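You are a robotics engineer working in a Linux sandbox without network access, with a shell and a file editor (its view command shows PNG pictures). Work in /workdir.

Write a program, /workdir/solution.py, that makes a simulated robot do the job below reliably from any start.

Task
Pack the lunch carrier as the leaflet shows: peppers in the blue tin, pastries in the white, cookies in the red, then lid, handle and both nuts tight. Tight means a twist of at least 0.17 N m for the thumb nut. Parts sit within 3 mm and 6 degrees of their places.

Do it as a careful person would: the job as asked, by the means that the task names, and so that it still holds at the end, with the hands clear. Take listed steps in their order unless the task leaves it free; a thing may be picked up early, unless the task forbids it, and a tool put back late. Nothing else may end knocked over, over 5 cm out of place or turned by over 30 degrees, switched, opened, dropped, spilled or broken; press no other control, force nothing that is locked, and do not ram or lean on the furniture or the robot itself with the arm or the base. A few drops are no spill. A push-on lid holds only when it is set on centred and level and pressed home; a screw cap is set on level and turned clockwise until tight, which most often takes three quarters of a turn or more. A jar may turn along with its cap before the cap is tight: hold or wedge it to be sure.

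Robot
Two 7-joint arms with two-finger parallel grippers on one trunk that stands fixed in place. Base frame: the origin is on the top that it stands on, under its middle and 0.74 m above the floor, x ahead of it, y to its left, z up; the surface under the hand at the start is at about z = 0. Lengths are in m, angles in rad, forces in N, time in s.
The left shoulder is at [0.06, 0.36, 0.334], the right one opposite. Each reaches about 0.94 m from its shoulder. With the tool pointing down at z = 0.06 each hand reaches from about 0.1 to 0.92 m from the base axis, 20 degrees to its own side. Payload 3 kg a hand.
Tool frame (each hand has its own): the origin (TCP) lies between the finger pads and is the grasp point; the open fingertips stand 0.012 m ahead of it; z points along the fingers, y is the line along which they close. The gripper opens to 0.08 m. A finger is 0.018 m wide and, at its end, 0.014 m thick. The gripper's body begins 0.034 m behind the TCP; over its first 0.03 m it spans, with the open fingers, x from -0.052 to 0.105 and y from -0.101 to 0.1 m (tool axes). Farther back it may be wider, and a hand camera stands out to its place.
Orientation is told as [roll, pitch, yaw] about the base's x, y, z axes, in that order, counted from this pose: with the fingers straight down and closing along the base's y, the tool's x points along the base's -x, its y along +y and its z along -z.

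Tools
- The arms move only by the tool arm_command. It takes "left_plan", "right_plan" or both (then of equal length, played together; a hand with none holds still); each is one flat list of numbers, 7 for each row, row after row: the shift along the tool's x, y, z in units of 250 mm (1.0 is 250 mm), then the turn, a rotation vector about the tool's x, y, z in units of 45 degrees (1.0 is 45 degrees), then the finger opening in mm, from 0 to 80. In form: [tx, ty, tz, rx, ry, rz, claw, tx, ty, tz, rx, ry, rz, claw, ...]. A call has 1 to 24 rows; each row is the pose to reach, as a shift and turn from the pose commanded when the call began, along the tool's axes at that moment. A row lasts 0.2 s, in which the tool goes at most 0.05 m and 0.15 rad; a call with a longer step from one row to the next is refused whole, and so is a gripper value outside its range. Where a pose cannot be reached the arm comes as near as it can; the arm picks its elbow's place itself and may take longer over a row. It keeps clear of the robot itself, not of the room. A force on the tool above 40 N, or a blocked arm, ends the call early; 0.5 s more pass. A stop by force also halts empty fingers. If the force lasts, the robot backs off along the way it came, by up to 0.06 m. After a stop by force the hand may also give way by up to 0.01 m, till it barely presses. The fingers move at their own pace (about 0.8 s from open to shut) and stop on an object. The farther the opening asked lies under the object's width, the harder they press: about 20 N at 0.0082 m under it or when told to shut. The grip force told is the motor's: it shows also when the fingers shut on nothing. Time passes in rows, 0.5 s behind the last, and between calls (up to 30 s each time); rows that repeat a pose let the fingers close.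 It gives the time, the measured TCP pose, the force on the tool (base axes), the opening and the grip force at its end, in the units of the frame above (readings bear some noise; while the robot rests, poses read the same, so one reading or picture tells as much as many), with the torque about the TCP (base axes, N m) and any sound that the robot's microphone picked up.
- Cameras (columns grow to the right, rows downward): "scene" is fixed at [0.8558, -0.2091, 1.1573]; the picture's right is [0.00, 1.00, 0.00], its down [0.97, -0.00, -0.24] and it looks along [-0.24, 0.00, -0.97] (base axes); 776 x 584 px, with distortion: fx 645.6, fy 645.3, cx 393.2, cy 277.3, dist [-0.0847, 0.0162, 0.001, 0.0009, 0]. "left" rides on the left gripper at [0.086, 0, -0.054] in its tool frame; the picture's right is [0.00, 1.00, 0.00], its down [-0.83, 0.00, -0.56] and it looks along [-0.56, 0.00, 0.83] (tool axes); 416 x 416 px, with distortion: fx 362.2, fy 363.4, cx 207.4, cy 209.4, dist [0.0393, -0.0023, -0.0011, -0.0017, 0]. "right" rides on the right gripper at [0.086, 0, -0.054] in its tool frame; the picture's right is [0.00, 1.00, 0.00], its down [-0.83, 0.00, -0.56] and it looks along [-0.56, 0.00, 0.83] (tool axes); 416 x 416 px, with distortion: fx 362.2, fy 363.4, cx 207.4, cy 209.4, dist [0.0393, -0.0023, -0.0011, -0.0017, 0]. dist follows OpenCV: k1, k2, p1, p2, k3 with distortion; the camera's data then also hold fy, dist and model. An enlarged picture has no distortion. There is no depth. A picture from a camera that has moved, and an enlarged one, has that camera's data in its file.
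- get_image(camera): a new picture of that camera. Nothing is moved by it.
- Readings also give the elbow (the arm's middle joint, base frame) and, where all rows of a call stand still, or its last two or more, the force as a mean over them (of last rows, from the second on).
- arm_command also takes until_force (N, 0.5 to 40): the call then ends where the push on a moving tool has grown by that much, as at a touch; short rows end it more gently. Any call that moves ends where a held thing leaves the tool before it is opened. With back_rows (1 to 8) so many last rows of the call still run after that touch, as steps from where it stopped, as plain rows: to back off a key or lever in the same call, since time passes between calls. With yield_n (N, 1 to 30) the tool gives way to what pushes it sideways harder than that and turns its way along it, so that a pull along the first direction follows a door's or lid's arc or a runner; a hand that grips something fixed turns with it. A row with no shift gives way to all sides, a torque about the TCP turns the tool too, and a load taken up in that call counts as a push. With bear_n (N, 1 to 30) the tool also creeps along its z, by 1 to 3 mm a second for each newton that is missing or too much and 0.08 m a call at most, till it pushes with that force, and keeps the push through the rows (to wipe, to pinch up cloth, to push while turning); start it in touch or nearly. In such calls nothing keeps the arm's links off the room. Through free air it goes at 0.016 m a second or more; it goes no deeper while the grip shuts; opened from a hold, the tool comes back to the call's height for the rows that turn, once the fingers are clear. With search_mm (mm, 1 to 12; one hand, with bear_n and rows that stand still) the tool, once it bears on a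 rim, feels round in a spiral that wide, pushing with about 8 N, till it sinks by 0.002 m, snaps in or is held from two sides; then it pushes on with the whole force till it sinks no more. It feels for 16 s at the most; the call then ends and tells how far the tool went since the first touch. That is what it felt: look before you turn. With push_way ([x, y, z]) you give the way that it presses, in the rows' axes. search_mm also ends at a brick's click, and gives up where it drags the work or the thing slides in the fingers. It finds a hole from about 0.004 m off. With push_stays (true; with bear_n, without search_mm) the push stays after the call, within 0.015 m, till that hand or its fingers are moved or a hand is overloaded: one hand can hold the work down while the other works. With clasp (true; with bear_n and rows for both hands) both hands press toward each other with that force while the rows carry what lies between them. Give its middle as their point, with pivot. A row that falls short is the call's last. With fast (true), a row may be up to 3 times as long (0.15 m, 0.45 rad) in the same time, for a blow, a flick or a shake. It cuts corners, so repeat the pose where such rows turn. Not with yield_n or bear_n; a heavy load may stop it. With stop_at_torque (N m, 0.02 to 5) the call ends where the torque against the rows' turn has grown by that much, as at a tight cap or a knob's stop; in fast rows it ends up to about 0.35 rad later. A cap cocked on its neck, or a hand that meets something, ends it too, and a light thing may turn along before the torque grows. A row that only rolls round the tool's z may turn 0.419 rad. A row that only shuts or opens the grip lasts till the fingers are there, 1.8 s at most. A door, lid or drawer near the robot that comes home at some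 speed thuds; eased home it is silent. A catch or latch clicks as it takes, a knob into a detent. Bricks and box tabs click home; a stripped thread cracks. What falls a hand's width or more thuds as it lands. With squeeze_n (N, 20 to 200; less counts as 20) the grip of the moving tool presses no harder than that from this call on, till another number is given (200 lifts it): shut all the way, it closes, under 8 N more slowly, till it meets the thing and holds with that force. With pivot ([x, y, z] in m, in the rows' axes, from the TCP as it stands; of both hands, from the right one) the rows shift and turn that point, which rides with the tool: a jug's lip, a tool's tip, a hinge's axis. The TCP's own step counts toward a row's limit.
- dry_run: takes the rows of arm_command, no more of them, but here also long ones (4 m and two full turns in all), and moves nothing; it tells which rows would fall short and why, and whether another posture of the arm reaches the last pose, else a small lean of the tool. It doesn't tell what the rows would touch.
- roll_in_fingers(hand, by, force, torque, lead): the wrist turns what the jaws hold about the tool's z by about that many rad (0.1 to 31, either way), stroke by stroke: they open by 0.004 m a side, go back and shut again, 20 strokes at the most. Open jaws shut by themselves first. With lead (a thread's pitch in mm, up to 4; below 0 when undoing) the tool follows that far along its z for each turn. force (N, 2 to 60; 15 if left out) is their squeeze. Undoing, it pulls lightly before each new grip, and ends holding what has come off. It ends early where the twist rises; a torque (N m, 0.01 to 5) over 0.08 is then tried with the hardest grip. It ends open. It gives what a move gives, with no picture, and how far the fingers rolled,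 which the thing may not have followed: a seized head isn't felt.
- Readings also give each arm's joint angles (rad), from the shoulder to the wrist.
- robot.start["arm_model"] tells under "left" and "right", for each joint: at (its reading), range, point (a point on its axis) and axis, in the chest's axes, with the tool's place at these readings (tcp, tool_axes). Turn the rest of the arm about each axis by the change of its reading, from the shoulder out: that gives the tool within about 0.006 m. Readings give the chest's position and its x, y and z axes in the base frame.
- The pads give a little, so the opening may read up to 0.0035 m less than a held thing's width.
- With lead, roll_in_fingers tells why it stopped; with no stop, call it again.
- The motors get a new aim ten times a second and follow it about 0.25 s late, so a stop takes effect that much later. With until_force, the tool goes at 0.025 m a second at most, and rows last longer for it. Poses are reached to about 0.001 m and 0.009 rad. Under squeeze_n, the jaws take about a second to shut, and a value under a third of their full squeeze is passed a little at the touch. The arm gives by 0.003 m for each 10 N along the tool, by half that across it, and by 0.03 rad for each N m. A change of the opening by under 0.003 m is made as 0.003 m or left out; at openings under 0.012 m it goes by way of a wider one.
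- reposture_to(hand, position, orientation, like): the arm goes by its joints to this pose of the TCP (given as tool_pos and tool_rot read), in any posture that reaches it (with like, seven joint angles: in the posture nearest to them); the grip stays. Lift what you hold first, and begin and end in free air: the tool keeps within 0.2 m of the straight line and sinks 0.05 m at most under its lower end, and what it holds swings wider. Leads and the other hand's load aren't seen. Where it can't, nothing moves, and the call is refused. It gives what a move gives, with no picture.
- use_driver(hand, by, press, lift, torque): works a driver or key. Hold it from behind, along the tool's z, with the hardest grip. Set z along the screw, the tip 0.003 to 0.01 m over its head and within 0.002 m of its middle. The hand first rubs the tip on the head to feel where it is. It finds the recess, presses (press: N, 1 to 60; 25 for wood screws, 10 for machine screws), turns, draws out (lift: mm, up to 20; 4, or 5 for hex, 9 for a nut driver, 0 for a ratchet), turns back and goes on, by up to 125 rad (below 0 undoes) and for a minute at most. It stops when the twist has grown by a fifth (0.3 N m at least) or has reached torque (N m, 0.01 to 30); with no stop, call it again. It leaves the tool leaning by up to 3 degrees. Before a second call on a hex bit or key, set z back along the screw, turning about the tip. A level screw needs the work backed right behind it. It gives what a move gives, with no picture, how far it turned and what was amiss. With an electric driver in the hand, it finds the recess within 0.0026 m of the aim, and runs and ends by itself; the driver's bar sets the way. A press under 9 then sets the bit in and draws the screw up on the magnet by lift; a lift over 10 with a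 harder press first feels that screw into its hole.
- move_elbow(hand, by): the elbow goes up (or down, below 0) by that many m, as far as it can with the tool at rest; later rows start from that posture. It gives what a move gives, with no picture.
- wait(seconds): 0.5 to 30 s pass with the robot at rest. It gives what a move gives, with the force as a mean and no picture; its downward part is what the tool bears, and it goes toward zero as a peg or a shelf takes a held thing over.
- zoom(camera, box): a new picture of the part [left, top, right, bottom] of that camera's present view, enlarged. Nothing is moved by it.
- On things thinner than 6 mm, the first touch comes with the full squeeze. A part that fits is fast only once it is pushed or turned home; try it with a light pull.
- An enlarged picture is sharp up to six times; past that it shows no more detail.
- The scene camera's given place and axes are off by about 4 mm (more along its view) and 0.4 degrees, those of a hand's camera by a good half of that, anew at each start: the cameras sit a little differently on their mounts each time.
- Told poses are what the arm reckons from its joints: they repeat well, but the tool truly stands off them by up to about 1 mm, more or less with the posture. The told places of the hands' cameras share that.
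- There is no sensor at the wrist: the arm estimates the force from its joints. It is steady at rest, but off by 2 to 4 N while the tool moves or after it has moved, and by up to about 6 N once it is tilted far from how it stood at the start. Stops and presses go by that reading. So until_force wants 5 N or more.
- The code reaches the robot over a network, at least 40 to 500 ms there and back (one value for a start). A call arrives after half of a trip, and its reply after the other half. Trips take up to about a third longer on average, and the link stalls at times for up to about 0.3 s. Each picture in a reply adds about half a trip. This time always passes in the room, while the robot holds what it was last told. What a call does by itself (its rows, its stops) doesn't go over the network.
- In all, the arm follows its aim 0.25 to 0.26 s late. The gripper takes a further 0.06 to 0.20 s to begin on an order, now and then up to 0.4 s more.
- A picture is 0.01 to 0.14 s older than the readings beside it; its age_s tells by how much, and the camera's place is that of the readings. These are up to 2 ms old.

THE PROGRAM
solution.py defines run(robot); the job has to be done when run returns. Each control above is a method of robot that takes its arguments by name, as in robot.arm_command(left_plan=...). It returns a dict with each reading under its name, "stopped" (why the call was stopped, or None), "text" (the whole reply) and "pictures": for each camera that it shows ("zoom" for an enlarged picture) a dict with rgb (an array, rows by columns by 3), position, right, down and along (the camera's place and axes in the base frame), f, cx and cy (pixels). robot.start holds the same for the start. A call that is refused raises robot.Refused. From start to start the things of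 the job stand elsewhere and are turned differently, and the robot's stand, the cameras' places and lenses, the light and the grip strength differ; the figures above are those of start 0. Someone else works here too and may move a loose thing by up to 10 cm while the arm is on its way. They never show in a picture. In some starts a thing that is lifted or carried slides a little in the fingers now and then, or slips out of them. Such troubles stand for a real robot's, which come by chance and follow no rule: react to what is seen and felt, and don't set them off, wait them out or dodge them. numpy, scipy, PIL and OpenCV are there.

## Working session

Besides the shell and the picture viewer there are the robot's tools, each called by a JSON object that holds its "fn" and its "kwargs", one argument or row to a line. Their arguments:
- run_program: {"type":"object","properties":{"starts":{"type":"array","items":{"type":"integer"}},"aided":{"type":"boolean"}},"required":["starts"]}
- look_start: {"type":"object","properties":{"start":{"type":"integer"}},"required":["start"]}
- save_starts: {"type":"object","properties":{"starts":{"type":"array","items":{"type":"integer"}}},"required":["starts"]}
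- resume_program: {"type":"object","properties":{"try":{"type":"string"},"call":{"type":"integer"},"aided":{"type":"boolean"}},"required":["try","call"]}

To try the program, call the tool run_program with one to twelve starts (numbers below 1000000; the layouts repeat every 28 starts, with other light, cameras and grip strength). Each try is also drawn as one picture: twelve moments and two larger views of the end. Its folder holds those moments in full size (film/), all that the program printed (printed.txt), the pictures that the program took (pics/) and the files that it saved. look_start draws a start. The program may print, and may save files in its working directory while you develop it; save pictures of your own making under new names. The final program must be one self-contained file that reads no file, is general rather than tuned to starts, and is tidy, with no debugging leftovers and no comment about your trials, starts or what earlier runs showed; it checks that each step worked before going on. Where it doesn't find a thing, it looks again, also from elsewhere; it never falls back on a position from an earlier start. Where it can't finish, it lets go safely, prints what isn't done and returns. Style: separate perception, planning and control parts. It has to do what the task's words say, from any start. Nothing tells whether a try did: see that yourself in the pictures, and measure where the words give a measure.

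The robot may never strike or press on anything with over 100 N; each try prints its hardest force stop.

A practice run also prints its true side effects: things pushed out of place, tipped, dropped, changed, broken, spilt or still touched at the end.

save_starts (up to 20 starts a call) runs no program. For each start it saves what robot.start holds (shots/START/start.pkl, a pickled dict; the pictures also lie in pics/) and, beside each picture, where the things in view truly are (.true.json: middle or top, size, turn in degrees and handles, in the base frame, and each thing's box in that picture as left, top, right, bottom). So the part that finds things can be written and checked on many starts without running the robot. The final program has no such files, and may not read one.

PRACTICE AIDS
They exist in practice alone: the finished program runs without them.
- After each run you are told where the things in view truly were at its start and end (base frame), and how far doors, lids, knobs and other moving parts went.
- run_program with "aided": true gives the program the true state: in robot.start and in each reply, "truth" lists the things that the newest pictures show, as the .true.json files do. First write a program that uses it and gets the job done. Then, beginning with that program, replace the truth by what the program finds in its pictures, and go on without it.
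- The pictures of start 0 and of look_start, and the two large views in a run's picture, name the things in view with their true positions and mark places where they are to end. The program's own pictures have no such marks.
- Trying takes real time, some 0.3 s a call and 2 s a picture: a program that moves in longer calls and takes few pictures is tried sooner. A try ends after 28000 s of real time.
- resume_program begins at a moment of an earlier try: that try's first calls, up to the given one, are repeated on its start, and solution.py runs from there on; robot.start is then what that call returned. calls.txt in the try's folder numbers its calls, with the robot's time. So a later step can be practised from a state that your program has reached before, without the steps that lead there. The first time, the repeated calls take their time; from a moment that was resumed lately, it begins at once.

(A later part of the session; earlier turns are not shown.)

```bash
cd /workdir && cat src/a_geometry.py
```

```text
"""Pack the lunch carrier in the order that its leaflet shows.

The file has five parts: geometry (poses and the shapes of the parts and of the hand), perception
(pictures to poses), planning (poses to grips), control (grips to arm commands) and the job itself.
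Lengths are in metres and angles in radians; the tables of shapes are written in millimetres.
"""
import itertools
from dataclasses import dataclass, replace
from functools import cached_property, lru_cache, partial

import cv2
import numpy as np
from scipy.linalg import block_diag
from scipy.spatial import ConvexHull
from scipy.spatial.transform import Rotation

# ======================================================================================================
# Geometry
# ======================================================================================================

MM = 0.001
DEG = np.pi / 180
X, Y, Z = np.eye(3)
DOWN = np.diag([-1.0, 1.0, -1.0])  # the tool's axes with the fingers straight down


def turn(axis, angle=1.0):
    return Rotation.from_rotvec(np.asarray(axis, float) * angle).as_matrix()


def turn_vector(rotation):
    return Rotation.from_matrix(rotation).as_rotvec()


def unit(vector):
    return vector / np.maximum(np.linalg.norm(vector, axis=-1, keepdims=True), 1e-12)


def wrap(angle, period=2 * np.pi):
    return (angle + period / 2) % period - period / 2


def bearing(vector):
    return float(np.arctan2(vector[1], vector[0]))


def angle_between(a, b):
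    return float(np.arccos(np.clip(unit(a) @ unit(b), -1, 1)))


def angle_about(axis, a, b):
    """The angle from direction a to direction b, both across the axis."""
    return float(np.arctan2(axis @ np.cross(a, b), a @ b))


def shortest_turn(a, b):
    """The rotation that takes direction a to direction b."""
    axis = np.cross(a, b)
    return turn(unit(axis) if np.linalg.norm(axis) > 1e-9 else X, angle_between(a, b))


class Pose:
    """A rigid placement: position p and rotation R."""

    def __init__(self, p=(0.0, 0.0, 0.0), R=None):
        self.p = np.array(p, float)
        self.R = np.eye(3) if R is None else np.array(R, float)

    def __matmul__(self, other):
        return Pose(self.p + self.R @ other.p, self.R @ other.R)

    def __call__(self, points):
        return np.asarray(points) @ self.R.T + self.p

    def inverse(self):
        return Pose(-self.R.T @ self.p, self.R.T)

    def shifted(self, shift):
        return Pose(self.p + shift, self.R)

    def raised(self, height):
        return self.shifted(Z * height)

    def turned(self, rotation):
        return Pose(self.p, rotation @ self.R)

    def spun(self, angle):
        """Turned about its own z."""
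        return Pose(self.p, self.R @ turn(Z, angle))

    def toward(self, other, share):
        swing = turn_vector(self.R.T @ other.R)
        return Pose(self.p + share * (other.p - self.p), self.R @ turn(swing, share))

    def gap(self, other):
        """Distance and angle to another pose."""
        return np.linalg.norm(other.p - self.p), np.linalg.norm(turn_vector(self.R.T @ other.R))

    def levelled(self, z):
        """Standing flat at a height."""
        return Pose((*self.p[:2], z), turn(Z, self.yaw))

    @property
    def yaw(self):
        return float(np.arctan2(self.R[1, 0] - self.R[0, 1], self.R[0, 0] + self.R[1, 1]))

    @property
    def tilt(self):
        return angle_between(self.R[:, 2], Z)


def circle(radius, z, x=0.0, count=48):
    a = np.linspace(0, 2 * np.pi, count, endpoint=False)
    return np.c_[x + radius * np.cos(a), radius * np.sin(a), np.full(count, float(z))] * MM


class Solid:
    """A convex piece. With a floor it is a cup, open at its top: what lies inside is seen through the opening."""

    def __init__(self, points, coarse=None, floor=None, drawn=True, paint=None):
        self.points, self.coarse = points, points if coarse is None else coarse
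        self.planes = np.unique(ConvexHull(self.coarse).equations.round(5), axis=0)
        self.middle = (self.points.min(0) + self.points.max(0)) / 2
        self.radius = np.linalg.norm(self.points - self.middle, axis=1).max()
        self.floor, self.drawn, self.paint = floor, drawn, paint

    def moved(self, pose):
        floor = None if self.floor is None else self.floor + pose.p[2] / MM
        return Solid(pose(self.points), pose(self.coarse), floor, self.drawn, self.paint)

    def distance(self, points):
        """A lower bound of each point's distance from the piece; negative inside."""
        return (points @ self.planes[:, :3].T + self.planes[:, 3]).max(1)

    @cached_property
    def skin(self):
        """Points all over the surface; of a cup, round the inside of its rim too and not over its opening."""
        spacing = 4 * MM if self.radius < 0.15 else 12 * MM
        spans = [np.linspace(a, b, int((b - a) / spacing) + 2) for a, b in zip(self.points.min(0), self.points.max(0))]
        grid = np.stack(np.meshgrid(*spans), -1).reshape(-1, 3)
        heights = grid @ self.planes[:, :3].T + self.planes[:, 3]
        depth = heights.max(1, keepdims=True)
        points = (grid - depth * self.planes[heights.argmax(1), :3])[np.abs(depth[:, 0]) < spacing / 2]
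        points = np.vstack([points, self.points[::1 + len(self.points) // 100]])
        if self.floor is not None:
            rim = circle(TIN_INSIDE, self.points[:, 2].max() / MM, count=120)
            points = np.vstack([points[np.hypot(points[:, 0], points[:, 1]) > TIN_INSIDE * MM], rim])
        return points

    def hides(self, points, eye, margin):
        """Which points are hidden from the eye by the piece, grown by the margin."""
        rays = unit(eye - points)
        near = np.linalg.norm(np.cross(self.middle - points, rays), axis=1) < self.radius + abs(margin)
        hidden = np.zeros(len(points), bool)
        if near.any():
            height = points[near] @ self.planes[:, :3].T + self.planes[:, 3] - margin
            rate = rays[near] @ self.planes[:, :3].T
            reach = -height / np.where(np.abs(rate) < 1e-9, 1e-9, rate)
            enter = np.where(rate < -1e-9, reach, 0.0).max(1)
            exits = np.where(rate >= -1e-9, reach, np.inf)
            leave = np.minimum(exits.min(1), np.linalg.norm(eye - points[near], axis=1))
            through = enter < leave
            if self.floor is not None:
                by_the_top = self.planes[exits.argmin(1), 2] > 0.99
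                rim = points[near] + rays[near] * leave[:, None]
                in_opening = np.hypot(rim[:, 0], rim[:, 1]) < TIN_INSIDE * MM
                through &= ~(by_the_top & in_opening & (np.hypot(points[near, 0], points[near, 1]) < TIN_OUTSIDE * MM))
            hidden[near] = through
        return hidden


def lathe(profile, x=0.0, **options):
    """A convex solid of revolution from (radius, z) pairs."""
    facets = 32 if max(r for r, _ in profile) > 40 else 16
    return Solid(np.vstack([circle(r, z, x, 64) for r, z in profile]),
                 np.vstack([circle(r, z, x, facets) for r, z in profile]), **options)


def corners(xs, ys, zs):
    return np.array(list(itertools.product(xs, ys, zs)), float) * MM


def ring(radius, z, x=0.0):
    """A round edge as points and their tangents."""
    points = circle(radius, z, x, int(np.clip(radius * 2.5, 16, 72)))
    return points, unit(np.roll(points, -1, 0) - np.roll(points, 1, 0))


def line(start, end, count):
    start, end = np.array(start) * MM, np.array(end) * MM
    shares = (np.arange(count)[:, None] + 0.5) / count
    return start + shares * (end - start), np.tile(unit(end - start), (count, 1))


@dataclass
class Shape:
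    """What a part looks like: convex pieces, whose outlines show, and sharp edges."""
    solids: list
    edges: list
    centre: np.ndarray
    radius: float
    round: bool = True
    foot: float = 0.0  # the radius, in millimetres, of a base that is not drawn

    @cached_property
    def skin(self):
        return np.vstack([solid.skin for solid in self.solids])


ROD_X, ROD_TOP = 70.0, 165.0
TIN_OUTSIDE, TIN_INSIDE, TIN_FOOT, TIN_FLOOR, DIVIDER_TOP = 57.0, 54.6, 6.0, 6.0, 15.0
TIN_HEIGHT = {'blue tin': 56.0, 'white tin': 44.0, 'red tin': 36.0}
LUG_TOP, LUG_BOTTOM = 10.0, 16.0  # below the tin's rim
MAT_TOP = 8.0
SIDES = (-1, 1)


def tin_shape(height, crossed, paint):
    solids = [lathe([(TIN_OUTSIDE, TIN_FOOT), (TIN_OUTSIDE, height - 0.2)], floor=TIN_FLOOR, paint=paint),
              Solid(corners((-1.4, 1.4), (-53, 53), (TIN_FLOOR, DIVIDER_TOP)), drawn=False)]
    if crossed:
        solids.append(Solid(corners((-53, 53), (-1.4, 1.4), (TIN_FLOOR, DIVIDER_TOP)), drawn=False))
    edges = [ring(TIN_OUTSIDE, height - 0.2)]
    for side in SIDES:
        solids.append(lathe([(9, height - LUG_BOTTOM), (9, height - LUG_TOP)], side * ROD_X))
        edges += [ring(radius, height - LUG_TOP, side * ROD_X) for radius in (3.8, 8.8)]
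    return Shape(solids, edges, np.array([0, 0, height - 10]) * MM, 80 * MM, round=False, foot=53)


def frame_shape():
    solids = [lathe([(57, 0), (57, 9.3)], floor=4.3, paint='pale')]
    for side in SIDES:
        solids.append(Solid(corners((side * 56, side * 79.5), (-8.75, 8.75), (0, 4))))
        solids.append(lathe([(3, 8), (3, ROD_TOP - 1.5), (2, ROD_TOP)], side * ROD_X))
    return Shape(solids, [ring(57, 9.3)], np.array([0, 0, 75]) * MM, 115 * MM, round=False)


def lid_shape():
    solids = [lathe([(57, 6.3), (57, 8.3), (40, 12.4), (12, 14.3)], paint='red'),
              lathe([(13, 17.3), (13, 25.8), (12.6, 26.3)], paint='steel')]
    return Shape(solids, [ring(12.8, 26.2)], np.array([0, 0, 12]) * MM, 58 * MM, foot=53)


def handle_shape():
    grip = np.vstack([circle(r, x, count=16) for r, x in ((6, -25.7), (7.75, -13), (7.75, 13), (6, 25.7))])
    solids = [Solid(corners((-63.5, 63.5), (-10, 10), (0, 3.8)), paint='steel'),
              Solid(grip @ turn(Y, np.pi / 2).T + Z * 36.2 * MM, paint='wood')]
    edges = []
    for side in SIDES:
        solids.append(lathe([(9, 0), (9, 3.8)], side * ROD_X))
        solids.append(lathe([(2, 4), (2, 32)], side * 34))
        edges.append(ring(3.7, 3.8, side * ROD_X))
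    return Shape(solids, edges, np.array([0, 0, 14]) * MM, 80 * MM, round=False)


def round_shape(profiles, paints, edges=()):
    solids = [lathe(profile, paint=paint) for profile, paint in zip(profiles, paints)]
    top = max(z for profile in profiles for _, z in profile)
    radius = max(np.hypot(r, z - top / 2) for profile in profiles for r, z in profile)
    return Shape(solids, [ring(r, z) for r, z in edges], Z * top / 2 * MM, radius * MM)


def mat_shape(depth, width):
    solid = Solid(corners((-depth / 2, depth / 2), (-width / 2, width / 2), (0, MAT_TOP)), paint='teal')
    return Shape([solid], [], solid.middle, solid.radius, round=False)


def leaflet_shape():
    """A sheet that leans back on its stand, with the origin at the middle of its foot."""
    stand = Solid(np.vstack([corners((0, -200), (-211, 211), (0,)), corners((-150,), (-211, 211), (260,))]),
                  drawn=False, paint='paper')
    edges = [line((0, -211, 0), (0, 211, 0), 50)] + [line((0, 211 * side, 0), (-86, 211 * side, 150), 25) for side in SIDES]
    return Shape([stand], edges, np.array([-25, 0, 20]) * MM, stand.radius, round=False)


SHAPES = {
    'frame': frame_shape(),
    'lid': lid_shape(),
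    'handle': handle_shape(),
    'blue tin': tin_shape(TIN_HEIGHT['blue tin'], True, 'blue'),
    'white tin': tin_shape(TIN_HEIGHT['white tin'], False, 'pale'),
    'red tin': tin_shape(TIN_HEIGHT['red tin'], True, 'red'),
    'pepper': round_shape([[(11, 0), (18.2, 6), (19.6, 27), (15.75, 37)], [(13.6, 37), (12, 40), (4, 41.4)]],
                          ['green', 'red']),
    'pastry': round_shape([[(20.7, 0), (22.8, 2), (24.4, 6), (24.5, 17.5), (23.3, 19.8), (18, 21.2)]], ['baked']),
    'cookie': round_shape([[(14, 0), (17.8, 2.2), (19.85, 4.3), (19.85, 10.7), (16, 16), (6, 19.3)], [(4.5, 19), (4, 21), (1, 22)]],
                          ['baked', None]),
    'nut': round_shape([[(12.3, 0), (12.3, 12)]], ['brass'], [(12.2, 12), (3.2, 12)]),
    'food mat': mat_shape(300, 330),
    'tin mat': mat_shape(300, 370),
    'leaflet': leaflet_shape(),
}
MATS = ('food mat', 'tin mat')
FIXTURES = (*MATS, 'leaflet')
FOODS = ('pepper', 'pastry', 'cookie')
FALLEN_TILT = {'pepper': 86 * DEG, 'nut': 90 * DEG, 'handle': 94 * DEG}  # how the parts that can fall over come to lie
PARTS = {'blue tin': 1, 'pepper': 4, 'white tin': 1, 'pastry': 2, 'red tin': 1, 'cookie': 4, 'lid': 1, 'handle': 1, 'nut': 2}


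@dataclass(eq=False)
class Body:
    """A part at a pose."""
    kind: str
    pose: Pose
    quality: float = 0.0
    shape: Shape = None

    def __post_init__(self):
        self.shape = self.shape or SHAPES[self.kind]

    @property
    def centre(self):
        return self.pose(self.shape.centre)

    @property
    def skin(self):
        return self.pose(self.shape.skin)

    @property
    def fallen(self):
        return self.pose.tilt > 50 * DEG

    def distance(self, points):
        local = self.pose.inverse()(np.atleast_2d(points))
        return np.min([solid.distance(local) for solid in self.shape.solids], axis=0)

    def at(self, pose):
        return Body(self.kind, pose, self.quality, self.shape)


def united(first, *others):
    """Bodies that stand on one another, as one body with the pose of the first."""
    pieces = [(body.shape, first.pose.inverse() @ body.pose) for body in (first, *others)]
    solids = [solid.moved(pose) for shape, pose in pieces for solid in shape.solids]
    edges = [(pose(points), tangents @ pose.R.T) for shape, pose in pieces for points, tangents in shape.edges]
    return Body(first.kind, first.pose, shape=replace(first.shape, solids=solids, edges=edges))


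REACH_LOW, REACH_HIGH = np.array([0.1, -0.85]), np.array([0.85, 0.65])  # the part of the table that is searched


class Terrain:
    """The height of whatever stands on the table, with each thing widened by a margin."""
    LOW, HIGH = REACH_LOW - 0.15, REACH_HIGH + 0.15

    def __init__(self, bodies, margin):
        self.step = np.clip(margin / 3, 0.7 * MM, 4 * MM)
        self.heights = np.zeros(((self.HIGH - self.LOW) / self.step).astype(int), np.float32)
        for body in bodies:
            for solid in body.shape.solids:
                self.add(solid, body.pose, margin)

    def cells(self, points):
        return np.clip(((points[:, :2] - self.LOW) / self.step).round().astype(int), 0, np.array(self.heights.shape) - 1)

    def add(self, solid, pose, margin):
        points = pose(solid.points)
        first, last = self.cells(np.array([points.min(0) - margin, points.max(0) + margin]))
        window = np.s_[first[0]:last[0] + 1, first[1]:last[1] + 1]
        places = np.stack(np.mgrid[window], -1) * self.step + self.LOW - pose.p[:2]
        normals = solid.planes[:, :3] @ pose.R.T
        slack = margin * np.hypot(normals[:, 0], normals[:, 1]) - solid.planes[:, 3] - places @ normals[:, :2].T
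        upper = normals[:, 2] > -1e-4
        top = (slack[..., upper] / np.maximum(normals[upper, 2], 1e-4)).min(-1)
        covered = top >= (slack[..., ~upper] / normals[~upper, 2]).max(-1)
        if solid.floor is not None:
            top[np.linalg.norm(places, axis=-1) < TIN_INSIDE * MM - margin] = solid.floor * MM
        self.heights[window] = np.maximum(self.heights[window], np.where(covered, top + pose.p[2], 0))

    def under(self, points):
        return self.heights[tuple(self.cells(points).T)]

    def gap(self, points):
        """How far the points may sink before one of them touches; below zero, how far they must rise."""
        return float((points[:, 2] - self.under(points)).min())

    def cost(self, points):
        """A charge for points that come near, where their place is known only roughly."""
        gap = self.gap(points)
        return np.inf if gap < 0 else max(0.0, 10 - gap / (3 * MM))


# The hand in its tool frame: z along the fingers, y along their travel.
FINGER_TIP = 12 * MM
CAMERA_AT = np.array([86, 0, -54]) * MM
CAMERA_TILT = np.arctan2(0.563, 0.8264)
CAMERA = Pose(CAMERA_AT, turn(Y, -CAMERA_TILT) @ turn(Z, np.pi / 2))  # columns: right, down, along
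FINGER = [Solid(corners((-9, 9), (0, 14.5), (12, -6))),
          Solid(np.vstack([corners((-9.5, 9.5), (4, 15.5), (-5,)), corners((-10.5, 10.5), (8, 22), (-16,)),
                           corners((-10.5, 10.5), (10, 27.5), (-26, -34))]))]
CAMERA_HOUSING = Solid(CAMERA(corners((-14, 14), (-14, 14), (-27, -1))))
HAND = [
    Solid(np.vstack([corners((-19, 19), (-102, 102), (-34,)), corners((-21, 21), (-102, 102), (-106,)),
                     corners((-32, 32), (-18, 18), (-92, -106))])),
    Solid(corners((-53, -28), (-17, 17), (-41, -78))),
    Solid(np.vstack([corners((28,), (-6, 6), (-85, -98)), corners((90,), (-6, 6), (-60, -73))])),
    lathe([(45, -106), (45, -165), (52, -190), (52, -290)]),
    Solid(corners((-26, 26), (-102, 102), (-106, -148))),
    CAMERA_HOUSING,
]


def hand_pieces(tool, opening):
    """The hand's convex pieces, each with its pose."""
    places = [tool @ Pose(side * opening / 2 * Y, np.diag([side, side, 1.0])) for side in SIDES]
    return list(itertools.product(FINGER, places)) + [(piece, tool) for piece in HAND]


@lru_cache(maxsize=32)
def hand_skin(opening):
    """Points all over the hand, in its tool frame."""
    return np.vstack([pose(piece.skin) for piece, pose in hand_pieces(Pose(), opening)])


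UPPER_ARM, FOREARM, ELBOW_OFFSET = 316 * MM, 384 * MM, 82.5 * MM  # the elbow stands off the axes of both links
WRIST_BACK, WRIST_OFFSET = 207 * MM, 88 * MM  # the forearm's end: behind the TCP, and off the tool's axis
JOINT_RANGES = np.array([  # the parts that are used: the elbow and the wrist are never stretched out straight
    (-2.83, 1.35), (-1.69, 1.69), (-2.83, 2.83), (0.85, 3.0), (-1.9, 1.9), (0.08, 3.09), (-3.6, 2.03)])
JOINT_EASE = np.array([0.3, 0.3, 0.3, 0.2, 0.3, 0.3, 0.3])  # how far from its ends a joint is at ease
EASY_REACH = 0.69  # from the shoulder to the forearm's end
WRIST_MIDDLE = JOINT_RANGES[6].mean()
FOREARM_BULGE = np.array([  # the forearm bulges toward the robot's middle: back from its end, and sideways
    (0, 0), (0, 40), (0, 82), (80, 70), (160, 50), (240, 25)]) * MM
LINK_BALL = np.vstack([circle(55 * np.sin(a), -55 * np.cos(a), count=24) for a in np.linspace(0.1, np.pi / 2, 6)])


def corner(side, other, opposite):
    """A triangle's angle between two of its sides."""
    return np.arccos(np.clip((side ** 2 + other ** 2 - opposite ** 2) / (2 * side * other), -1, 1))


class Posture:
    """An arm with its tool at a pose and its elbow up. The left arm (sign 1) is the mirror image of the right one."""

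    def __init__(self, shoulder, sign, tool):
        axis, back = tool.R[:, 2], tool(-Z * WRIST_BACK)
        upper, lower = np.hypot([UPPER_ARM, FOREARM], ELBOW_OFFSET)
        offset, forearm = np.zeros(3), unit(back - shoulder)
        for share in (1, 1, 0.7, 0.7, 0.7, 0.7):
            offset = unit(offset + share * (unit(forearm - forearm @ axis * axis) - offset))
            span = back - WRIST_OFFSET * offset - shoulder
            length, ahead = np.linalg.norm(span), unit(span * (1, 1, 0))
            slope = np.arcsin(span[2] / length)
            rise = slope + corner(length, upper, lower) + np.arctan(ELBOW_OFFSET / UPPER_ARM)
            fall = slope - corner(length, lower, upper) - np.arctan(ELBOW_OFFSET / FOREARM)
            forearm = np.cos(fall) * ahead + np.sin(fall) * Z
        self.tool, self.shoulder, self.wrist, self.forearm = tool, shoulder, shoulder + span, forearm
        self.upper_arm = np.cos(rise) * ahead + np.sin(rise) * Z
        self.elbow = shoulder + UPPER_ARM * self.upper_arm + ELBOW_OFFSET * (np.sin(rise) * ahead - np.cos(rise) * Z)
        self.elbow_axis, wrist_axis = np.array([-ahead[1], ahead[0], 0]), np.cross(offset, axis)
        self.forearm_ends = [(self.wrist, -sign * wrist_axis)]
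        if forearm @ axis > np.cos(0.4):  # a nearly straight wrist may also stay on the shoulder's side
            self.forearm_ends.append((back - WRIST_OFFSET * unit(ahead - ahead @ axis * axis), -sign * self.elbow_axis))
        twist = sign * angle_about(forearm, wrist_axis, self.elbow_axis)
        roll = sign * angle_about(axis, -tool.R[:, 0], offset)
        self.joints = np.array([-sign * bearing(ahead), np.pi / 2 - rise, 0, rise - fall, twist,
                                np.arctan2(forearm @ offset, forearm @ axis), WRIST_MIDDLE + wrap(roll - WRIST_MIDDLE)])

    @property
    def skin(self):
        """Points on the underside of the links. The more the hand leans, the lower they may hang."""
        middles = [self.shoulder + np.outer(np.linspace(0.3, 1, 5) * UPPER_ARM, self.upper_arm),
                   self.elbow + np.outer((-55 * MM, 0, 55 * MM), self.elbow_axis),
                   self.wrist - np.outer(np.linspace(0.1, 1, 7) * FOREARM, self.forearm),
                   *(end + FOREARM_BULGE @ (-self.forearm, sideways) for end, sideways in self.forearm_ends)]
        return (np.vstack(middles)[:, None] + LINK_BALL).reshape(-1, 3) - Z * 30 * MM * np.hypot(*self.tool.R[:2, 2])

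    @property
    def eased(self):
        """The tool's pose, drawn toward the shoulder if the arm has to stretch for it."""
        span = self.wrist - self.shoulder
        return self.tool.shifted(-unit(span * (1, 1, 0)) * max(0.0, np.linalg.norm(span) - EASY_REACH))

    @property
    def strain(self):
        """A charge, comparable to seconds, for joints near their ends and for reaching in front of the other shoulder."""
        slack = np.minimum(self.joints - JOINT_RANGES[:, 0], JOINT_RANGES[:, 1] - self.joints)
        across = max(0.0, -np.sign(self.shoulder[1]) * self.tool.p[1] - 0.27)
        return np.inf if slack.min() < 0 else 30 * np.maximum(0, JOINT_EASE - slack).sum() + 250 * across
```

```bash
cd /workdir && cat dev/wrap.py; cat dev/mock.py; cat /tmp/fc.py; cat dev/surv.py; cat /tmp/st.py
```

```text
# ---------------------------------------------------------------- development wrapper
import base64, pickle, time, sys, traceback
np.set_printoptions(precision=2, suppress=True, linewidth=200)
CALLS, CLOCK, SHOT, LAST = [0], [0.0], [0], []
def fmt(b): return f"{b.kind} p={np.round(b.pose.p*1000,2)} yaw={b.pose.yaw/DEG:.1f} tilt={b.pose.tilt/DEG:.1f} q={b.quality:.2f}"
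LOG, TRUTH, JOINTS = open('log.txt', 'w'), open('truth.txt', 'w'), open('joints.txt', 'w')
def log(*a): print(f'[{CALLS[0]:4d} {CLOCK[0]:6.1f}]', *a, file=LOG, flush=True)
def say(*a): log(*a); print(f'[{CALLS[0]} {CLOCK[0]:.0f}]', *a)
def draw(view, bodies, scenery=(), k=2):
    im = cv2.resize(np.ascontiguousarray(view.rgb[:, :, ::-1]), None, fx=k, fy=k, interpolation=cv2.INTER_CUBIC)
    for b in bodies:
        P, N = contours(view, b, blinds_of([o for o in (*bodies, *scenery) if o is not b]))
        for u in (view.project(P) if len(P) else ()):
            cv2.circle(im, tuple(np.round(((u + 0.5) * k - 0.5) * 16).astype(int)), 14, (0, 255, 0), -1, cv2.LINE_AA, 4)
    return im
class Spy:
    def __init__(self, robot, start): self._r, self.start, self.Refused = robot, start, robot.Refused
    def __getattr__(self, name):
        def call(**kw):
            r = getattr(self._r, name)(**kw)
            CALLS[0] += 1; CLOCK[0] = r.get('time_s', CLOCK[0])
            if name in ('get_image', 'zoom') and r.get('truth'):
                print(CALLS[0], kw.get('camera'), repr([(t['name'], t.get('centre'), t.get('yaw'), t.get('tilt'), t.get('foot_top_z'), {k: v for k, v in t.items() if k not in ('name', 'centre', 'yaw', 'tilt', 'foot_top_z', 'size', 'box')}) for t in r['truth']]), file=TRUTH, flush=True)
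            if 'left_joint angles' in r: print(CALLS[0], r['left_joint angles'], r['right_joint angles'], file=JOINTS, flush=True)
            if name == 'dry_run':
                if 'fall short' in r['text']: log('   dry', list(kw), r['text'][:160].replace('\n', ' '))
            elif name == 'move_elbow': log('    elbow', kw['hand'], np.array(r[kw['hand'] + '_joint angles']), r['stopped'] or '', [l for l in r['text'].splitlines() if 'leant' in l] or '')
            elif name not in ('get_image', 'zoom'):
                sides = LAST[:] = [s for s in ('left', 'right') if f'{s}_plan' in kw or kw.get('hand') == s] or LAST
                extra = [l for l in r['text'].splitlines() if not l.startswith(('left_', 'right_', 'chest', 'time')) and 'joints allow' not in l]
                log('   ', name[:3], {k: len(v) // 7 if 'plan' in k else v for k, v in kw.items()},
                    *[f"{s[0]} {np.array(r[s + '_tool_pos']) * 1000} h{r[s + '_tool_rot'][2] / DEG:.1f} F{np.array(r[s + '_ft_force'])} Tz{r[s + '_ft_torque'][2]} w{r[s + '_gripper_width'] * 1000:.1f}/{r[s + '_gripper_force']}" for s in sides],
                    (r['stopped'] or '')[-110:], ' '.join(extra)[:200] if not r['stopped'] or len(extra) > 1 else '')
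            return r
        return call
def plain(b): return (b.kind, b.pose.p.tolist(), b.pose.R.tolist())
def unplain(t): return Body(t[0], Pose(t[1], t[2]), 0.8)
def plainview(v):
    return dict(png=cv2.imencode('.png', np.ascontiguousarray(v.rgb))[1], told=(v.told.p, v.told.R), mount=(v.mount.p, v.mount.R), focal=v.focal, middle=v.middle, lens=v.lens,
                blinds=[((FINGER + HAND).index(s), p.p, p.R, m) for s, p, m in v.blinds])
def shown(caller, before, bodies, views, scenery, extra='', **dump):
    SHOT[0] += 1
    log(f' fit{SHOT[0]:03d}', caller, '|', ' | '.join(f'{fmt(b)} d={(b.centre - a.centre) / MM} r={turn_vector(b.pose.R @ a.pose.R.T) / DEG}' for a, b in zip(before, bodies)),
        'slips', [np.round(v.slip / MM, 1).tolist() for v in views], extra)
    cv2.imwrite(f'fit{SHOT[0]:03d}_{caller}.jpg', np.hstack([cv2.resize(draw(v, bodies, scenery), (832, 832)) for v in views]), [cv2.IMWRITE_JPEG_QUALITY, 88])
    pickle.dump(dict(dump, bodies=[plain(b) for b in before], after=[plain(b) for b in bodies], views=[plainview(v) for v in views], scenery=[plain(b) for b in scenery]), open(f'fit{SHOT[0]:03d}_{caller}.pkl', 'wb'))
_fit_well, _refit = fit_well, refit
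def fit_well(bodies, views, beliefs, reach=4 * MM, scenery=(), calibrate=False):
    before, t = [b.at(b.pose) for b in bodies], time.process_time()
    _fit_well(bodies, views, beliefs, reach, scenery, calibrate)
    extra = f'paint {paint_match(bodies[0], views, scenery):.2f} cpu {time.process_time() - t:.1f}' + (f' mount {views[0].mount.p / MM} {turn_vector(views[0].mount.R) / DEG}' if calibrate else '')
    shown(sys._getframe(1).f_code.co_name, before, bodies, views, scenery, extra, beliefs=beliefs, reach=reach)
def refit(body, views, mats, scenery=(), reach=6 * MM, least_paint=0.0):
    out = _refit(body, views, mats, scenery, reach, least_paint)
    if sys._getframe(1).f_code.co_name == 'pick': shown('pick', [body], [out], views, scenery, mats=mats and [plain(b) for b in mats])
    return out
def traced(cls, name, describe=lambda *a: ''):
    inner = getattr(cls, name)
    def outer(self, *a, **k):
        log(name, *[x.kind if hasattr(x, 'kind') else x.side if hasattr(x, 'side') else '' for x in a])
        t = time.process_time()
        try: out = inner(self, *a, **k)
        except Mishap as m:
            if not getattr(m, 'told', 0): log('MISHAP in', name, m); m.told = 1
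            raise
        except (ValueError, IndexError) as m:
            if not getattr(m, 'told', 0): log('MISHAP BUG', traceback.format_exc()); m.told = 1
            raise
        text = describe(self, out, *a)
        if text: log(name, '->', text, f'cpu {time.process_time() - t:.1f}')
        return out
    setattr(cls, name, outer)
def way_text(self, w, *a):
    if not w: return 'none'
    return f'{w.arm.side} pick {w.pick.p / MM} h{heading_of(w.pick) / DEG:.0f} lean {angle_between(w.pick.R[:, 2], -Z) / DEG:.0f} release {w.release.p / MM} h{heading_of(w.release) / DEG:.0f} lean {angle_between(w.release.R[:, 2], -Z) / DEG:.0f} gripcost {w.grip.cost}'
traced(Crew, 'choose', way_text)
traced(Crew, 'survey', lambda self, out: '\n' + '\n'.join(fmt(b) for b in self.table.bodies()))
traced(Crew, 'inspect', lambda self, out, body: fmt(body))
traced(Crew, 'pick', lambda self, out, *a: str(out))
traced(Crew, 'set_down')
traced(Packer, 'seek', lambda self, out, *a: str(out))
_locate_part = Table.locate_part
def locate_part(self, views, kind, spot, but=None):
    t, out = time.process_time(), _locate_part(self, views, kind, spot, but)
    shown('locate', [out] if out else [], [out] if out else [], views, self.bodies(but), f'{kind} at {spot / MM} lodges {out and self.lodges(out)} cpu {time.process_time() - t:.0f}', kind=kind, spot=spot)
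    return out
Table.locate_part = locate_part
traced(Crew, 'gauge', lambda self, out, arm, *a: f'load in tool {arm.load.pose.p / MM} nominal {arm.transfer.grip.pose.inverse().p / MM} rot {turn_vector(arm.load.pose.R @ arm.transfer.grip.pose.R) / DEG}')
traced(Packer, 'confirm', lambda self, out, place, *a: f'rel {place.base(self.table).pose.inverse()(self.table.carrier[-1].pose.p) / MM} want {place.spot} error {place.error(self.table, self.table.carrier[-1])[0] / MM:.1f} mm {place.error(self.table, self.table.carrier[-1])[1] / DEG:.1f} deg')
for _n in ('fetch', 'rearrange', 'fill', 'stack', 'tighten', 'screw', 'take_stock', 'retire'):
    if hasattr(Packer, _n): traced(Packer, _n)
_play = play
def play(routes, **options):
    plans = {arm: arm.plan(route[:ROWS_PER_CALL]) for arm, route in routes.items()}
    ends = {arm: ([p for p in route[:ROWS_PER_CALL] if isinstance(p, Pose)] or [None])[-1] for arm, route in routes.items()}
    stopped = _play(routes, **options)
    for arm, end in ends.items():
        if end and not stopped and not arm.is_at(end, 4 * MM, 2 * DEG):
            log('STALL', arm.side, 'want', end.p / MM, f'h{heading_of(end) / DEG:.0f}', 'gap', arm.tool.gap(end)[0] / MM, arm.tool.gap(end)[1] / DEG, arm.joints, arm.other.joints,
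                arm.robot.dry_run(**{f'{arm.side}_plan': np.ravel(arm.plan(straight(arm.aim, end)[:24])).tolist()})['text'][:400])
    return stopped
traced(Arm, 'twist', lambda self, out, *a: f'{out:.2f}')
def checkpoint(self):
    st = self.left.robot.start
    state = dict(calls=CALLS[0], shot=SHOT[0], table={k: [plain(b) for b in getattr(self.table, k)] for k in ('fixtures', 'loose', 'carrier')},
                 arms={a.side: (a.mount.p.tolist(), a.mount.R.tolist(), float(a.claw)) for a in self.arms},
                 start={'chest position': list(st['chest position']), 'arm_model': st['arm_model'],
                        'lens': {s: {k: st['pictures'][s][k] for k in ('f', 'cx', 'cy')} for s in ('left', 'right')}})
    open(f'state{INDEX[0]:02d}.txt', 'w').write(repr(dict(state, index=INDEX[0])))
_persist, _steps, INDEX = Packer.persist, Packer.steps, [0]
def persist(self, name, step):
    if not self.table.carrier:
        try: self.take_stock()
        except Mishap as m: log('first survey failed', m)
    INDEX[0] += 1
    if self.table.carrier and not any(a.load for a in self.arms): checkpoint(self)
    log('=====', INDEX[0], name)
    if INDEX[0] >= STOP_AT: raise SystemExit
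    done = _persist(self, name, step)
    log('done' if done else 'FAILED', name)
    return done
Packer.persist = persist
_run = run
def run(robot):
    start = dict(robot.start)
    if STATE:
        if 'left_joint angles' not in start: start = dict(robot.wait(seconds=0.5)); STATE['calls'] += 1
        CALLS[0], SHOT[0] = STATE['calls'], STATE['shot']
        start.update({k: v for k, v in STATE['start'].items() if k != 'lens'})
        start['pictures'] = {s: dict(v, rgb=np.zeros((416, 416, 3))) for s, v in STATE['start']['lens'].items()}
        def steps(self):
            for k, v in STATE['table'].items(): setattr(self.table, k, [unplain(t) for t in v])
            for a in self.arms:
                p, R, a.claw = STATE['arms'][a.side]; a.mount = Pose(p, R)
            INDEX[0] = STATE.get('index', len(self.table.carrier)) - 1
            return _steps(self)[INDEX[0]:]
        Packer.steps = steps
    try: _run(Spy(robot, start))
    except SystemExit: say('stopped as asked')
    except Exception: log(traceback.format_exc()); print(traceback.format_exc()[-300:])
    say('end')
"""kinematic mock with min-norm IK: python3 dev/mock.py start"""
import sys, pickle, os, json, glob
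sys.path.insert(0, '/workdir/dev'); import fk as FK
os.makedirs(f'/tmp/mock/{sys.argv[1]}', exist_ok=True); os.chdir(f'/tmp/mock/{sys.argv[1]}')
src = ''.join(open(f).read() for f in sorted(glob.glob('/workdir/src/[a-z]_*.py')))
exec(compile(src, 'all', 'exec'))
s = sys.argv[1]
DET = pickle.load(open(f'/workdir/v/det{s}.pkl', 'rb'))
def fit(bodies, views, *a, **k):
    for b in bodies: b.quality = 0.9
def fit_well(bodies, *a, **k): fit(bodies, None)
def paint_match(*a): return 1.0
def lug_support(*a): return 1.0
TABLE = []
def _lc(self, views):
    if not self.carrier:
        for k, v in DET.items(): setattr(self, k, [Body(t[0], Pose(t[1], t[2]), 0.8) for t in v])
        TABLE.append(self)
    return True
Table.locate_fixtures = lambda self, v: True; Table.locate_carrier = _lc; Table.locate_parts = lambda self, v: True
Crew.inspect = lambda self, body: self.look_round(body.centre, 0.24 + body.shape.radius)
Arm.stroke = lambda self, m, *a, f=Arm.stroke: (f(self, m, *a), 1)[1]
Arm.twist = lambda self, m: 1
STOP_AT, STATE = int(sys.argv[2]) if len(sys.argv) > 2 else 99, None
exec(compile(open('/workdir/dev/wrap.py').read().replace("cv2.imwrite(", "0 and (").replace("pickle.dump(", "0 and ("), 'wrap', 'exec'))
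MODEL = {k: {n: np.array(v, float) for n, v in FK.S['arm_model'][k].items()} for k in ('left', 'right')}
RANGE = MODEL['left']['range']
def rod(axis, a):
    K = np.array([[0, -axis[2], axis[1]], [axis[2], 0, -axis[0]], [-axis[1], axis[0], 0]]) / np.linalg.norm(axis)
    return np.eye(3) + np.sin(a) * K + (1 - np.cos(a)) * K @ K
def fk(side, q):
    m = MODEL[side]; R, p = np.eye(3), np.array([0, 0, 0.334]); pts, axes = [], []
    for i in range(7):
        pts.append(R @ m['point'][i] + p); axes.append(R @ m['axis'][i])
        r = rod(m['axis'][i], q[i] - m['at'][i]); p = p + R @ (m['point'][i] - r @ m['point'][i]); R = R @ r
    return np.array(pts), np.array(axes), Pose(R @ m['tcp'] + p, Rotation.from_matrix(R @ m['tool_axes'].T).as_matrix())
def follow(side, q, pose, null=None):
    for it in range(12):
        pts, ax, t = fk(side, q)
        e = np.r_[pose.p - t.p, turn_vector(pose.R @ t.R.T)]
        if np.abs(e).max() < 1e-4 and (it or null is None): break
        J = np.vstack([np.cross(ax, t.p - pts).T, ax.T]); W = np.ones(7)
        for _ in range(3):
            Jp = (J * W).T @ np.linalg.inv((J * W) @ J.T + 1e-4 * np.eye(6)); dq = Jp @ e
            if null is not None and not it: dq = dq + (np.eye(7) - Jp @ J) @ null
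            dq *= min(1, 0.12 / np.abs(dq).max())
            over = (q + dq < RANGE[:, 0]) | (q + dq > RANGE[:, 1])
            if not over.any(): break
            W[over] = 0
        q = np.clip(q + dq, RANGE[:, 0], RANGE[:, 1])
    return q, np.abs(e).max() < 3e-3
BALL = np.vstack([LINK_BALL])
INWARD = {k: -np.sign(MODEL[k]['axis'][5][1]) * (1 if k == 'left' else -1) for k in MODEL}
def links(side, q):
    p, a, t = fk(side, q)
    m = [np.linspace(p[0], p[2], 6)[1:], p[3] + np.outer((-.055, 0, .055), a[3]), np.linspace(p[4], p[4] + 0.384 * a[4] * (1 if side == 'left' else -1), 8), p[4] + FOREARM_BULGE @ (a[4] * (1 if side == 'left' else -1), a[5] * INWARD[side])]
    return (np.vstack(m)[:, None] + BALL).reshape(-1, 3)
STATS = dict(elbow=0, hinge=0, link=1, hand=1, repost=0)
class Robot:
    class Refused(Exception): pass
    def __init__(self):
        self.start = pickle.load(open(f'/workdir/shots/{s}/start.pkl', 'rb'))
        self.t = 0; self.w = dict(left=0.08, right=0.08)
        self.q = {k: np.array(self.start[f'{k}_joint angles']) for k in self.w}
        self.pose = {k: Pose(self.start[f'{k}_tool_pos'], DOWN) for k in self.w}
        self.tall = None
    def reply(self):
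        r = dict(self.start, time_s=self.t, stopped=None, text='')
        for k in self.w:
            r[f'{k}_tool_pos'] = self.pose[k].p; r[f'{k}_tool_rot'] = Rotation.from_matrix(self.pose[k].R @ DOWN).as_euler('xyz'); r[f'{k}_gripper_width'] = (self.w[k] or 0.0227); r[f'{k}_gripper_force'] = 20 * (self.w[k] == 0)
            r[f'{k}_joint angles'] = self.q[k].round(3).tolist()
        return r
    def arm_command(self, **kw):
        tall = Terrain([Body(t[0], Pose(t[1], t[2])) for t in DET['fixtures'] if t[0] == 'leaflet'] + (TABLE[0].carrier if TABLE else []), 6 * MM)
        for k in self.w:
            if f'{k}_plan' in kw:
                rows = np.array(kw[f'{k}_plan']).reshape(-1, 7); assert len(rows) <= 24
                base = last = self.pose[k]; worst = 1; short = 0; hand = 1
                for row in rows:
                    new = base @ Pose(row[:3] * 0.25, turn(row[3:6], 45 * DEG)); d, a = last.gap(new); last = new
                    assert d <= 0.05 and a <= 0.15 or d < 0.002 and a < 0.419, (d, a)
                    self.q[k], ok = follow(k, self.q[k], new); self.w[k] = row[6] * MM
                    self.pose[k] = new if ok else fk(k, self.q[k])[2]; short += not ok
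                    worst = min(worst, tall.gap(links(k, self.q[k])))
                    if new.p[0] < 0.42 and new.p[1] > -0.15: hand = min(hand, tall.gap(self.pose[k](hand_skin(0.04)[::3]) ))
                    STATS['hinge'] = max(STATS['hinge'], abs(np.sin(self.q[k][1]) * np.sin(self.q[k][2])))
                STATS['link'] = min(STATS['link'], worst)
                if worst < 0.005: print(f'[{CALLS[0]}] LINK', k, round(worst / MM), self.q[k], new.p)
                if hand < 0 and np.linalg.norm((new.p - TABLE[0].frame.pose.p)[:2]) > 0.1: print(f'[{CALLS[0]}] HAND', k, round(hand / MM), new.p)
                if short: print(f'[{CALLS[0]}] SHORT', k, short, self.q[k], new.p)
                self.t += (0.5 + 0.2 * len(rows)) / (('left_plan' in kw) + ('right_plan' in kw))
                if kw.get('until_force'): self.t += base.gap(new)[0] / 0.025
        d = np.linalg.norm(self.pose['left'].p - self.pose['right'].p)
        if d < 0.2: print(f'[{CALLS[0]}] CLOSE', d)
        return self.reply()
    def move_elbow(self, hand, by):
        q = self.q[hand]; STATS['elbow'] += 1; self.t += 1.2
        for _ in range(8):
            tries = [follow(hand, q, self.pose[hand], np.eye(7)[2] * d) for d in (-0.1, 0.1)]
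            q = max([q] + [t for t, ok in tries if ok], key=lambda t: fk(hand, t)[0][3][2])
        self.q[hand] = q
        return self.reply()
    def reposture_to(self, hand, position, orientation, like):
        self.q[hand] = np.array(like); STATS['repost'] += 1; self.t += 6
        return self.reply()
    def dry_run(self, **kw):
        (name, rows), = kw.items(); k = name[:-5]; q = self.q[k]; last = self.pose[k]
        for n, row in enumerate(np.reshape(rows, (-1, 7))):
            new = self.pose[k] @ Pose(row[:3] * 0.25, turn(row[3:6], 45 * DEG))
            for share in (0.33, 0.67, 1): q, ok = follow(k, q, last.toward(new, share))
            last = new
            if not ok: return dict(text=f'fall short row {n} {q} {new.p}')
        return dict(text='ok')
    def get_image(self, camera): return dict(self.reply(), pictures=self.start['pictures'])
    def zoom(self, camera, box): return dict(self.reply(), pictures={'zoom': self.start['pictures'][camera]})
    def wait(self, seconds): return self.reply()
t0 = time.process_time(); run(Robot()); print('start', s, 'cpu', round(time.process_time() - t0), {k: round(float(v), 3) for k, v in STATS.items()})
import sys; sys.path.insert(0,'/workdir/dev')
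from lib import *
rows=[]
for f in sorted(glob.glob('runs/03[2-4]_*/fit*_check.pkl')):
    d0=pickle.load(open(f,'rb'))
    if d0['bodies'][0][0] not in FOODS: continue
    d=loadfit(f); part,seen=d['bodies']; sc=d['scenery']; V=d['views']
    p0,s0=part.pose,seen.pose
    out=[]
    for bel in (LOOSE, belief((5,5,0.3),(0.01,0.01,1))):
        part.pose,seen.pose=p0,s0
        fit_well([part,seen],V,[bel,STANDING],3.5*MM,sc)
        loc=seen.pose.inverse()(part.centre)-s0.inverse()(p0(part.shape.centre))
        out.append((part.pose.tilt/DEG,part.quality,loc*1000))
    print(f[5:-10],part.kind,'free tilt %.1f q %.2f d %s | flat q %.2f d %s | ratio %.2f'%(out[0][0],out[0][1],np.round(out[0][2],1),out[1][1],np.round(out[1][2],1),out[1][1]/max(out[0][1],1e-3)),flush=True)
"""surv.py [regex] [fresh] : re-run the finders on the cached surveys and compare with the truth"""
import os; os.environ['OMP_NUM_THREADS'] = os.environ['OPENBLAS_NUM_THREADS'] = '1'
import sys, re; sys.path.insert(0,'/workdir/dev')
from lib import *
cv2.setNumThreads(1)
S = pickle.load(open('/workdir/v/surveys.pkl', 'rb'))
def setup(s, more=False):
    V = [loadview(f, Pose(*s['arms']['left' if 'left' in f else 'right'][:2])) for f in s['files'] + (s['more'] if more else [])]
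    for k in range(0, len(V) - 1, 2):
        for a, b in ((k, k + 1), (k + 1, k)): V[a].blinds += [(so, p, 2 * MM) for so, p in hand_pieces(tool_of(V[b]), 0.08)]
    T = Table(); T.carrier = [unplain(t) for t in s['carrier']]; T.fixtures = [unplain(t) for t in s['fixtures']]
    return V, T
mid = lambda b: b.pose((b.shape.skin.min(0) + b.shape.skin.max(0)) / 2)
def judge(s):
    V, T = setup(s); out = []
    if 'fresh' in sys.argv:
        layout = int(re.search(r'start(\d+)', s['name']).group(1)) % 28
        D = pickle.load(open(f"/workdir/v/det{layout}.pkl", 'rb'))
        mounts = [v.mount for v in V]
        for v in V: v.mount = Pose()
        T.fixtures = []; T.locate_fixtures(V)
        for v, m in zip(V, mounts): v.mount = m
        for t in D['fixtures']:
            b = [b for b in T.fixtures if b.kind == t[0]]
            if not b or np.linalg.norm(b[0].pose.p - t[1]) > 0.006 or b[0].quality < 0.5: out.append(f'FIXTURE {t[0]} {b and fmt(b[0])} {t[1]}')
    t0 = time.process_time(); ok = T.locate_parts(V)
    fr = [t for t in s['truth'] if t[0] == 'frame']
    truth = [t for t in s['truth'] if t[0] != 'frame' and np.linalg.norm((t[1] - (fr[0][1] if fr else T.frame.centre))[:2]) > 0.085]
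    used = set()
    for k, c, yaw, tilt in truth:
        cand = [b for b in T.loose if b.kind == k and np.linalg.norm((mid(b) - c)[:2]) < 0.02]
        if not cand: out.append(f'{k} MISSING at {c} tilt {tilt}'); continue
        b = cand[0]; used.add(b); e = np.linalg.norm((mid(b) - c)[:2]) / MM
        dy = 0 if b.shape.round or b.fallen else wrap(b.pose.yaw / DEG - yaw, 180)
        if e > 6.5 or abs(dy) > 3 or abs(b.pose.tilt / DEG - tilt) > 8 or b.quality < 0.5: out.append(f"{k} err {e:.1f} yaw {dy:.1f} tilt {b.pose.tilt / DEG:.0f}/{tilt} q{b.quality:.2f}")
    out += [f'EXTRA {fmt(b)}' for b in T.loose if b not in used and b.kind != 'nut'] + [f'nut {b.pose.p[0]:.2f},{b.pose.p[1]:.2f} t{b.pose.tilt/DEG:.0f} q{b.quality:.2f}' for b in T.loose if b.kind == 'nut' and (b.quality < 0.6 or b.pose.tilt > 3*DEG)]
    return f"{s['name']} {ok} cpu {time.process_time() - t0:.0f} " + '; '.join(out)
if __name__ == '__main__':
    from multiprocessing import Pool
    with Pool(2) as p:
        for r in p.imap(judge, [s for s in S if re.search((sys.argv + ['.'])[1], s['name'])]): print(r, flush=True)
import sys,re,numpy as np
for s in sys.argv[1:]:
    rows=[]
    for l in open(f'runs/{s}/log.txt'):
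        if '=====' in l and rows:
            print(s,len(rows)); 
            for k in range(0,len(rows),12): print('   ',' '.join(rows[k:k+12]))
            rows=[]
        m=re.search(r"'squeeze_n': 22\} (.) \[(.*?)\] h(\S+) F\[(.*?)\] Tz(\S+) w(\S+)/",l)
        if m:
            p=np.array(m[2].split(),float); F=np.array(m[4].split(),float); h=np.radians(float(m[3]))
            if not rows: p0=p
            ex=np.array([np.cos(h),np.sin(h),0]); ey=np.array([-np.sin(h),np.cos(h),0])
            rows.append('(%.1f,%.1f|%.0f,%.0f)'%((p-p0)@ex,(p-p0)@ey,F@ex,F@ey))
```

```bash
cd /workdir && python3 /tmp/st.py 034_start58 034_start68 034_start60 | cut -c1-230
```

```text
034_start58 20
    (0.0,0.0|2,2) (0.2,0.3|2,0) (0.2,0.0|2,1) (0.3,0.1|2,3) (0.3,0.2|2,1) (-0.0,0.1|3,1) (0.4,0.1|1,2) (0.1,0.5|1,0) (0.0,0.4|1,1) (-0.5,0.3|0,2) (-0.1,0.6|3,3) (-1.4,1.3|1,3)
    (0.1,0.3|2,2) (-1.4,1.9|-0,5) (-1.1,1.7|0,5) (-1.1,1.0|1,5) (-1.3,1.9|0,5) (-1.0,-0.3|-0,-0) (-18.1,3.2|1,2) (-18.2,2.7|1,-0)
034_start58 30
    (0.0,0.0|0,0) (0.7,-0.4|1,2) (0.9,-0.5|2,1) (0.5,-0.5|1,1) (0.9,-0.6|-0,1) (0.9,-0.5|1,-1) (0.4,-0.9|1,-1) (0.4,-0.9|3,-2) (0.6,-0.9|2,-2) (0.5,-0.9|1,-1) (0.2,-0.9|1,-2) (0.6,-0.8|0,-1)
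    (0.6,-0.9|2,-1) (0.4,-0.8|2,-3) (0.4,-0.8|2,-3) (0.5,-0.7|1,-4) (0.5,-0.8|-0,-3) (1.0,-1.2|2,-2) (0.7,-1.1|2,-3) (1.3,-0.9|1,-1) (1.2,-0.9|3,-3) (0.9,-1.9|1,-3) (0.5,-1.4|2,-3) (0.9,-2.6|0,-5)
    (0.9,-2.0|0,-5) (1.4,-2.5|1,-5) (1.3,-2.8|1,-4) (1.9,-3.1|0,-6) (4.3,-5.2|-0,1) (4.6,-5.6|0,0)
034_start68 20
    (0.0,0.0|-1,-0) (0.4,0.5|-1,-0) (0.0,0.5|-1,1) (-0.3,0.5|-2,-1) (0.2,0.4|-1,-1) (0.0,0.4|-2,-0) (0.0,0.4|-1,-0) (-0.0,0.4|-2,0) (-0.4,0.3|-2,-0) (0.0,0.4|-1,-1) (0.3,0.3|-1,-0) (0.0,0.5|-2,0)
    (0.0,0.8|-2,1) (0.0,0.8|-1,1) (0.3,0.8|-1,-1) (-0.1,0.8|-2,-1) (-0.3,0.8|-1,-1) (0.5,0.8|0,2) (0.1,0.9|-0,4) (0.1,1.0|0,2)
034_start68 23
    (0.0,0.0|-2,4) (0.9,-1.2|1,-4) (0.2,-1.3|1,-0) (0.1,-1.4|-2,-2) (0.3,-1.2|-2,-5) (0.4,-1.4|-3,-4) (0.3,-1.5|-1,-5) (0.0,-1.2|-1,-4) (0.5,-1.4|-2,-4) (0.3,-1.2|-1,-5) (0.6,-1.4|-1,-6) (0.5,-1.1|0,-6)
    (-0.3,-1.0|-1,-5) (1.1,-1.9|-0,-4) (0.0,-1.6|-2,-5) (1.9,-1.3|1,-6) (0.4,-1.4|0,-5) (2.7,-1.7|2,-6) (2.1,-1.4|1,-5) (2.1,-2.1|1,-7) (2.0,-0.2|2,-0) (15.9,-2.7|-0,-1) (15.5,-3.3|-1,1)
034_start60 18
    (0.0,0.0|1,0) (0.8,-0.2|0,-0) (0.1,0.6|1,2) (0.4,0.5|1,-0) (0.0,0.4|2,2) (0.2,0.4|1,0) (0.1,0.7|0,1) (0.6,0.6|1,0) (0.2,0.6|1,4) (0.5,0.6|3,0) (0.0,0.4|2,1) (-0.0,0.6|0,3)
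    (0.0,0.8|0,3) (0.1,0.7|0,4) (0.0,0.8|1,4) (0.4,1.0|-0,3) (-0.0,1.4|1,2) (-0.2,1.1|0,2)
034_start60 22
    (0.0,0.0|1,2) (0.0,0.0|0,1) (0.5,-0.0|1,1) (0.4,-0.1|2,1) (0.7,-0.2|1,0) (0.2,-0.3|1,1) (0.5,-0.1|0,2) (-0.0,-0.1|0,2) (0.4,-0.1|2,1) (0.2,-0.3|1,1) (0.7,-0.1|-0,0) (0.5,-0.4|2,1)
    (0.6,-0.5|0,1) (0.7,-0.5|2,2) (0.6,-0.3|1,-0) (0.1,-0.2|1,-0) (0.3,-0.3|1,1) (0.6,-0.3|2,0) (0.1,-0.2|1,1) (0.3,-0.5|1,-0) (0.3,-0.5|1,0) (0.5,-0.6|2,1)
```

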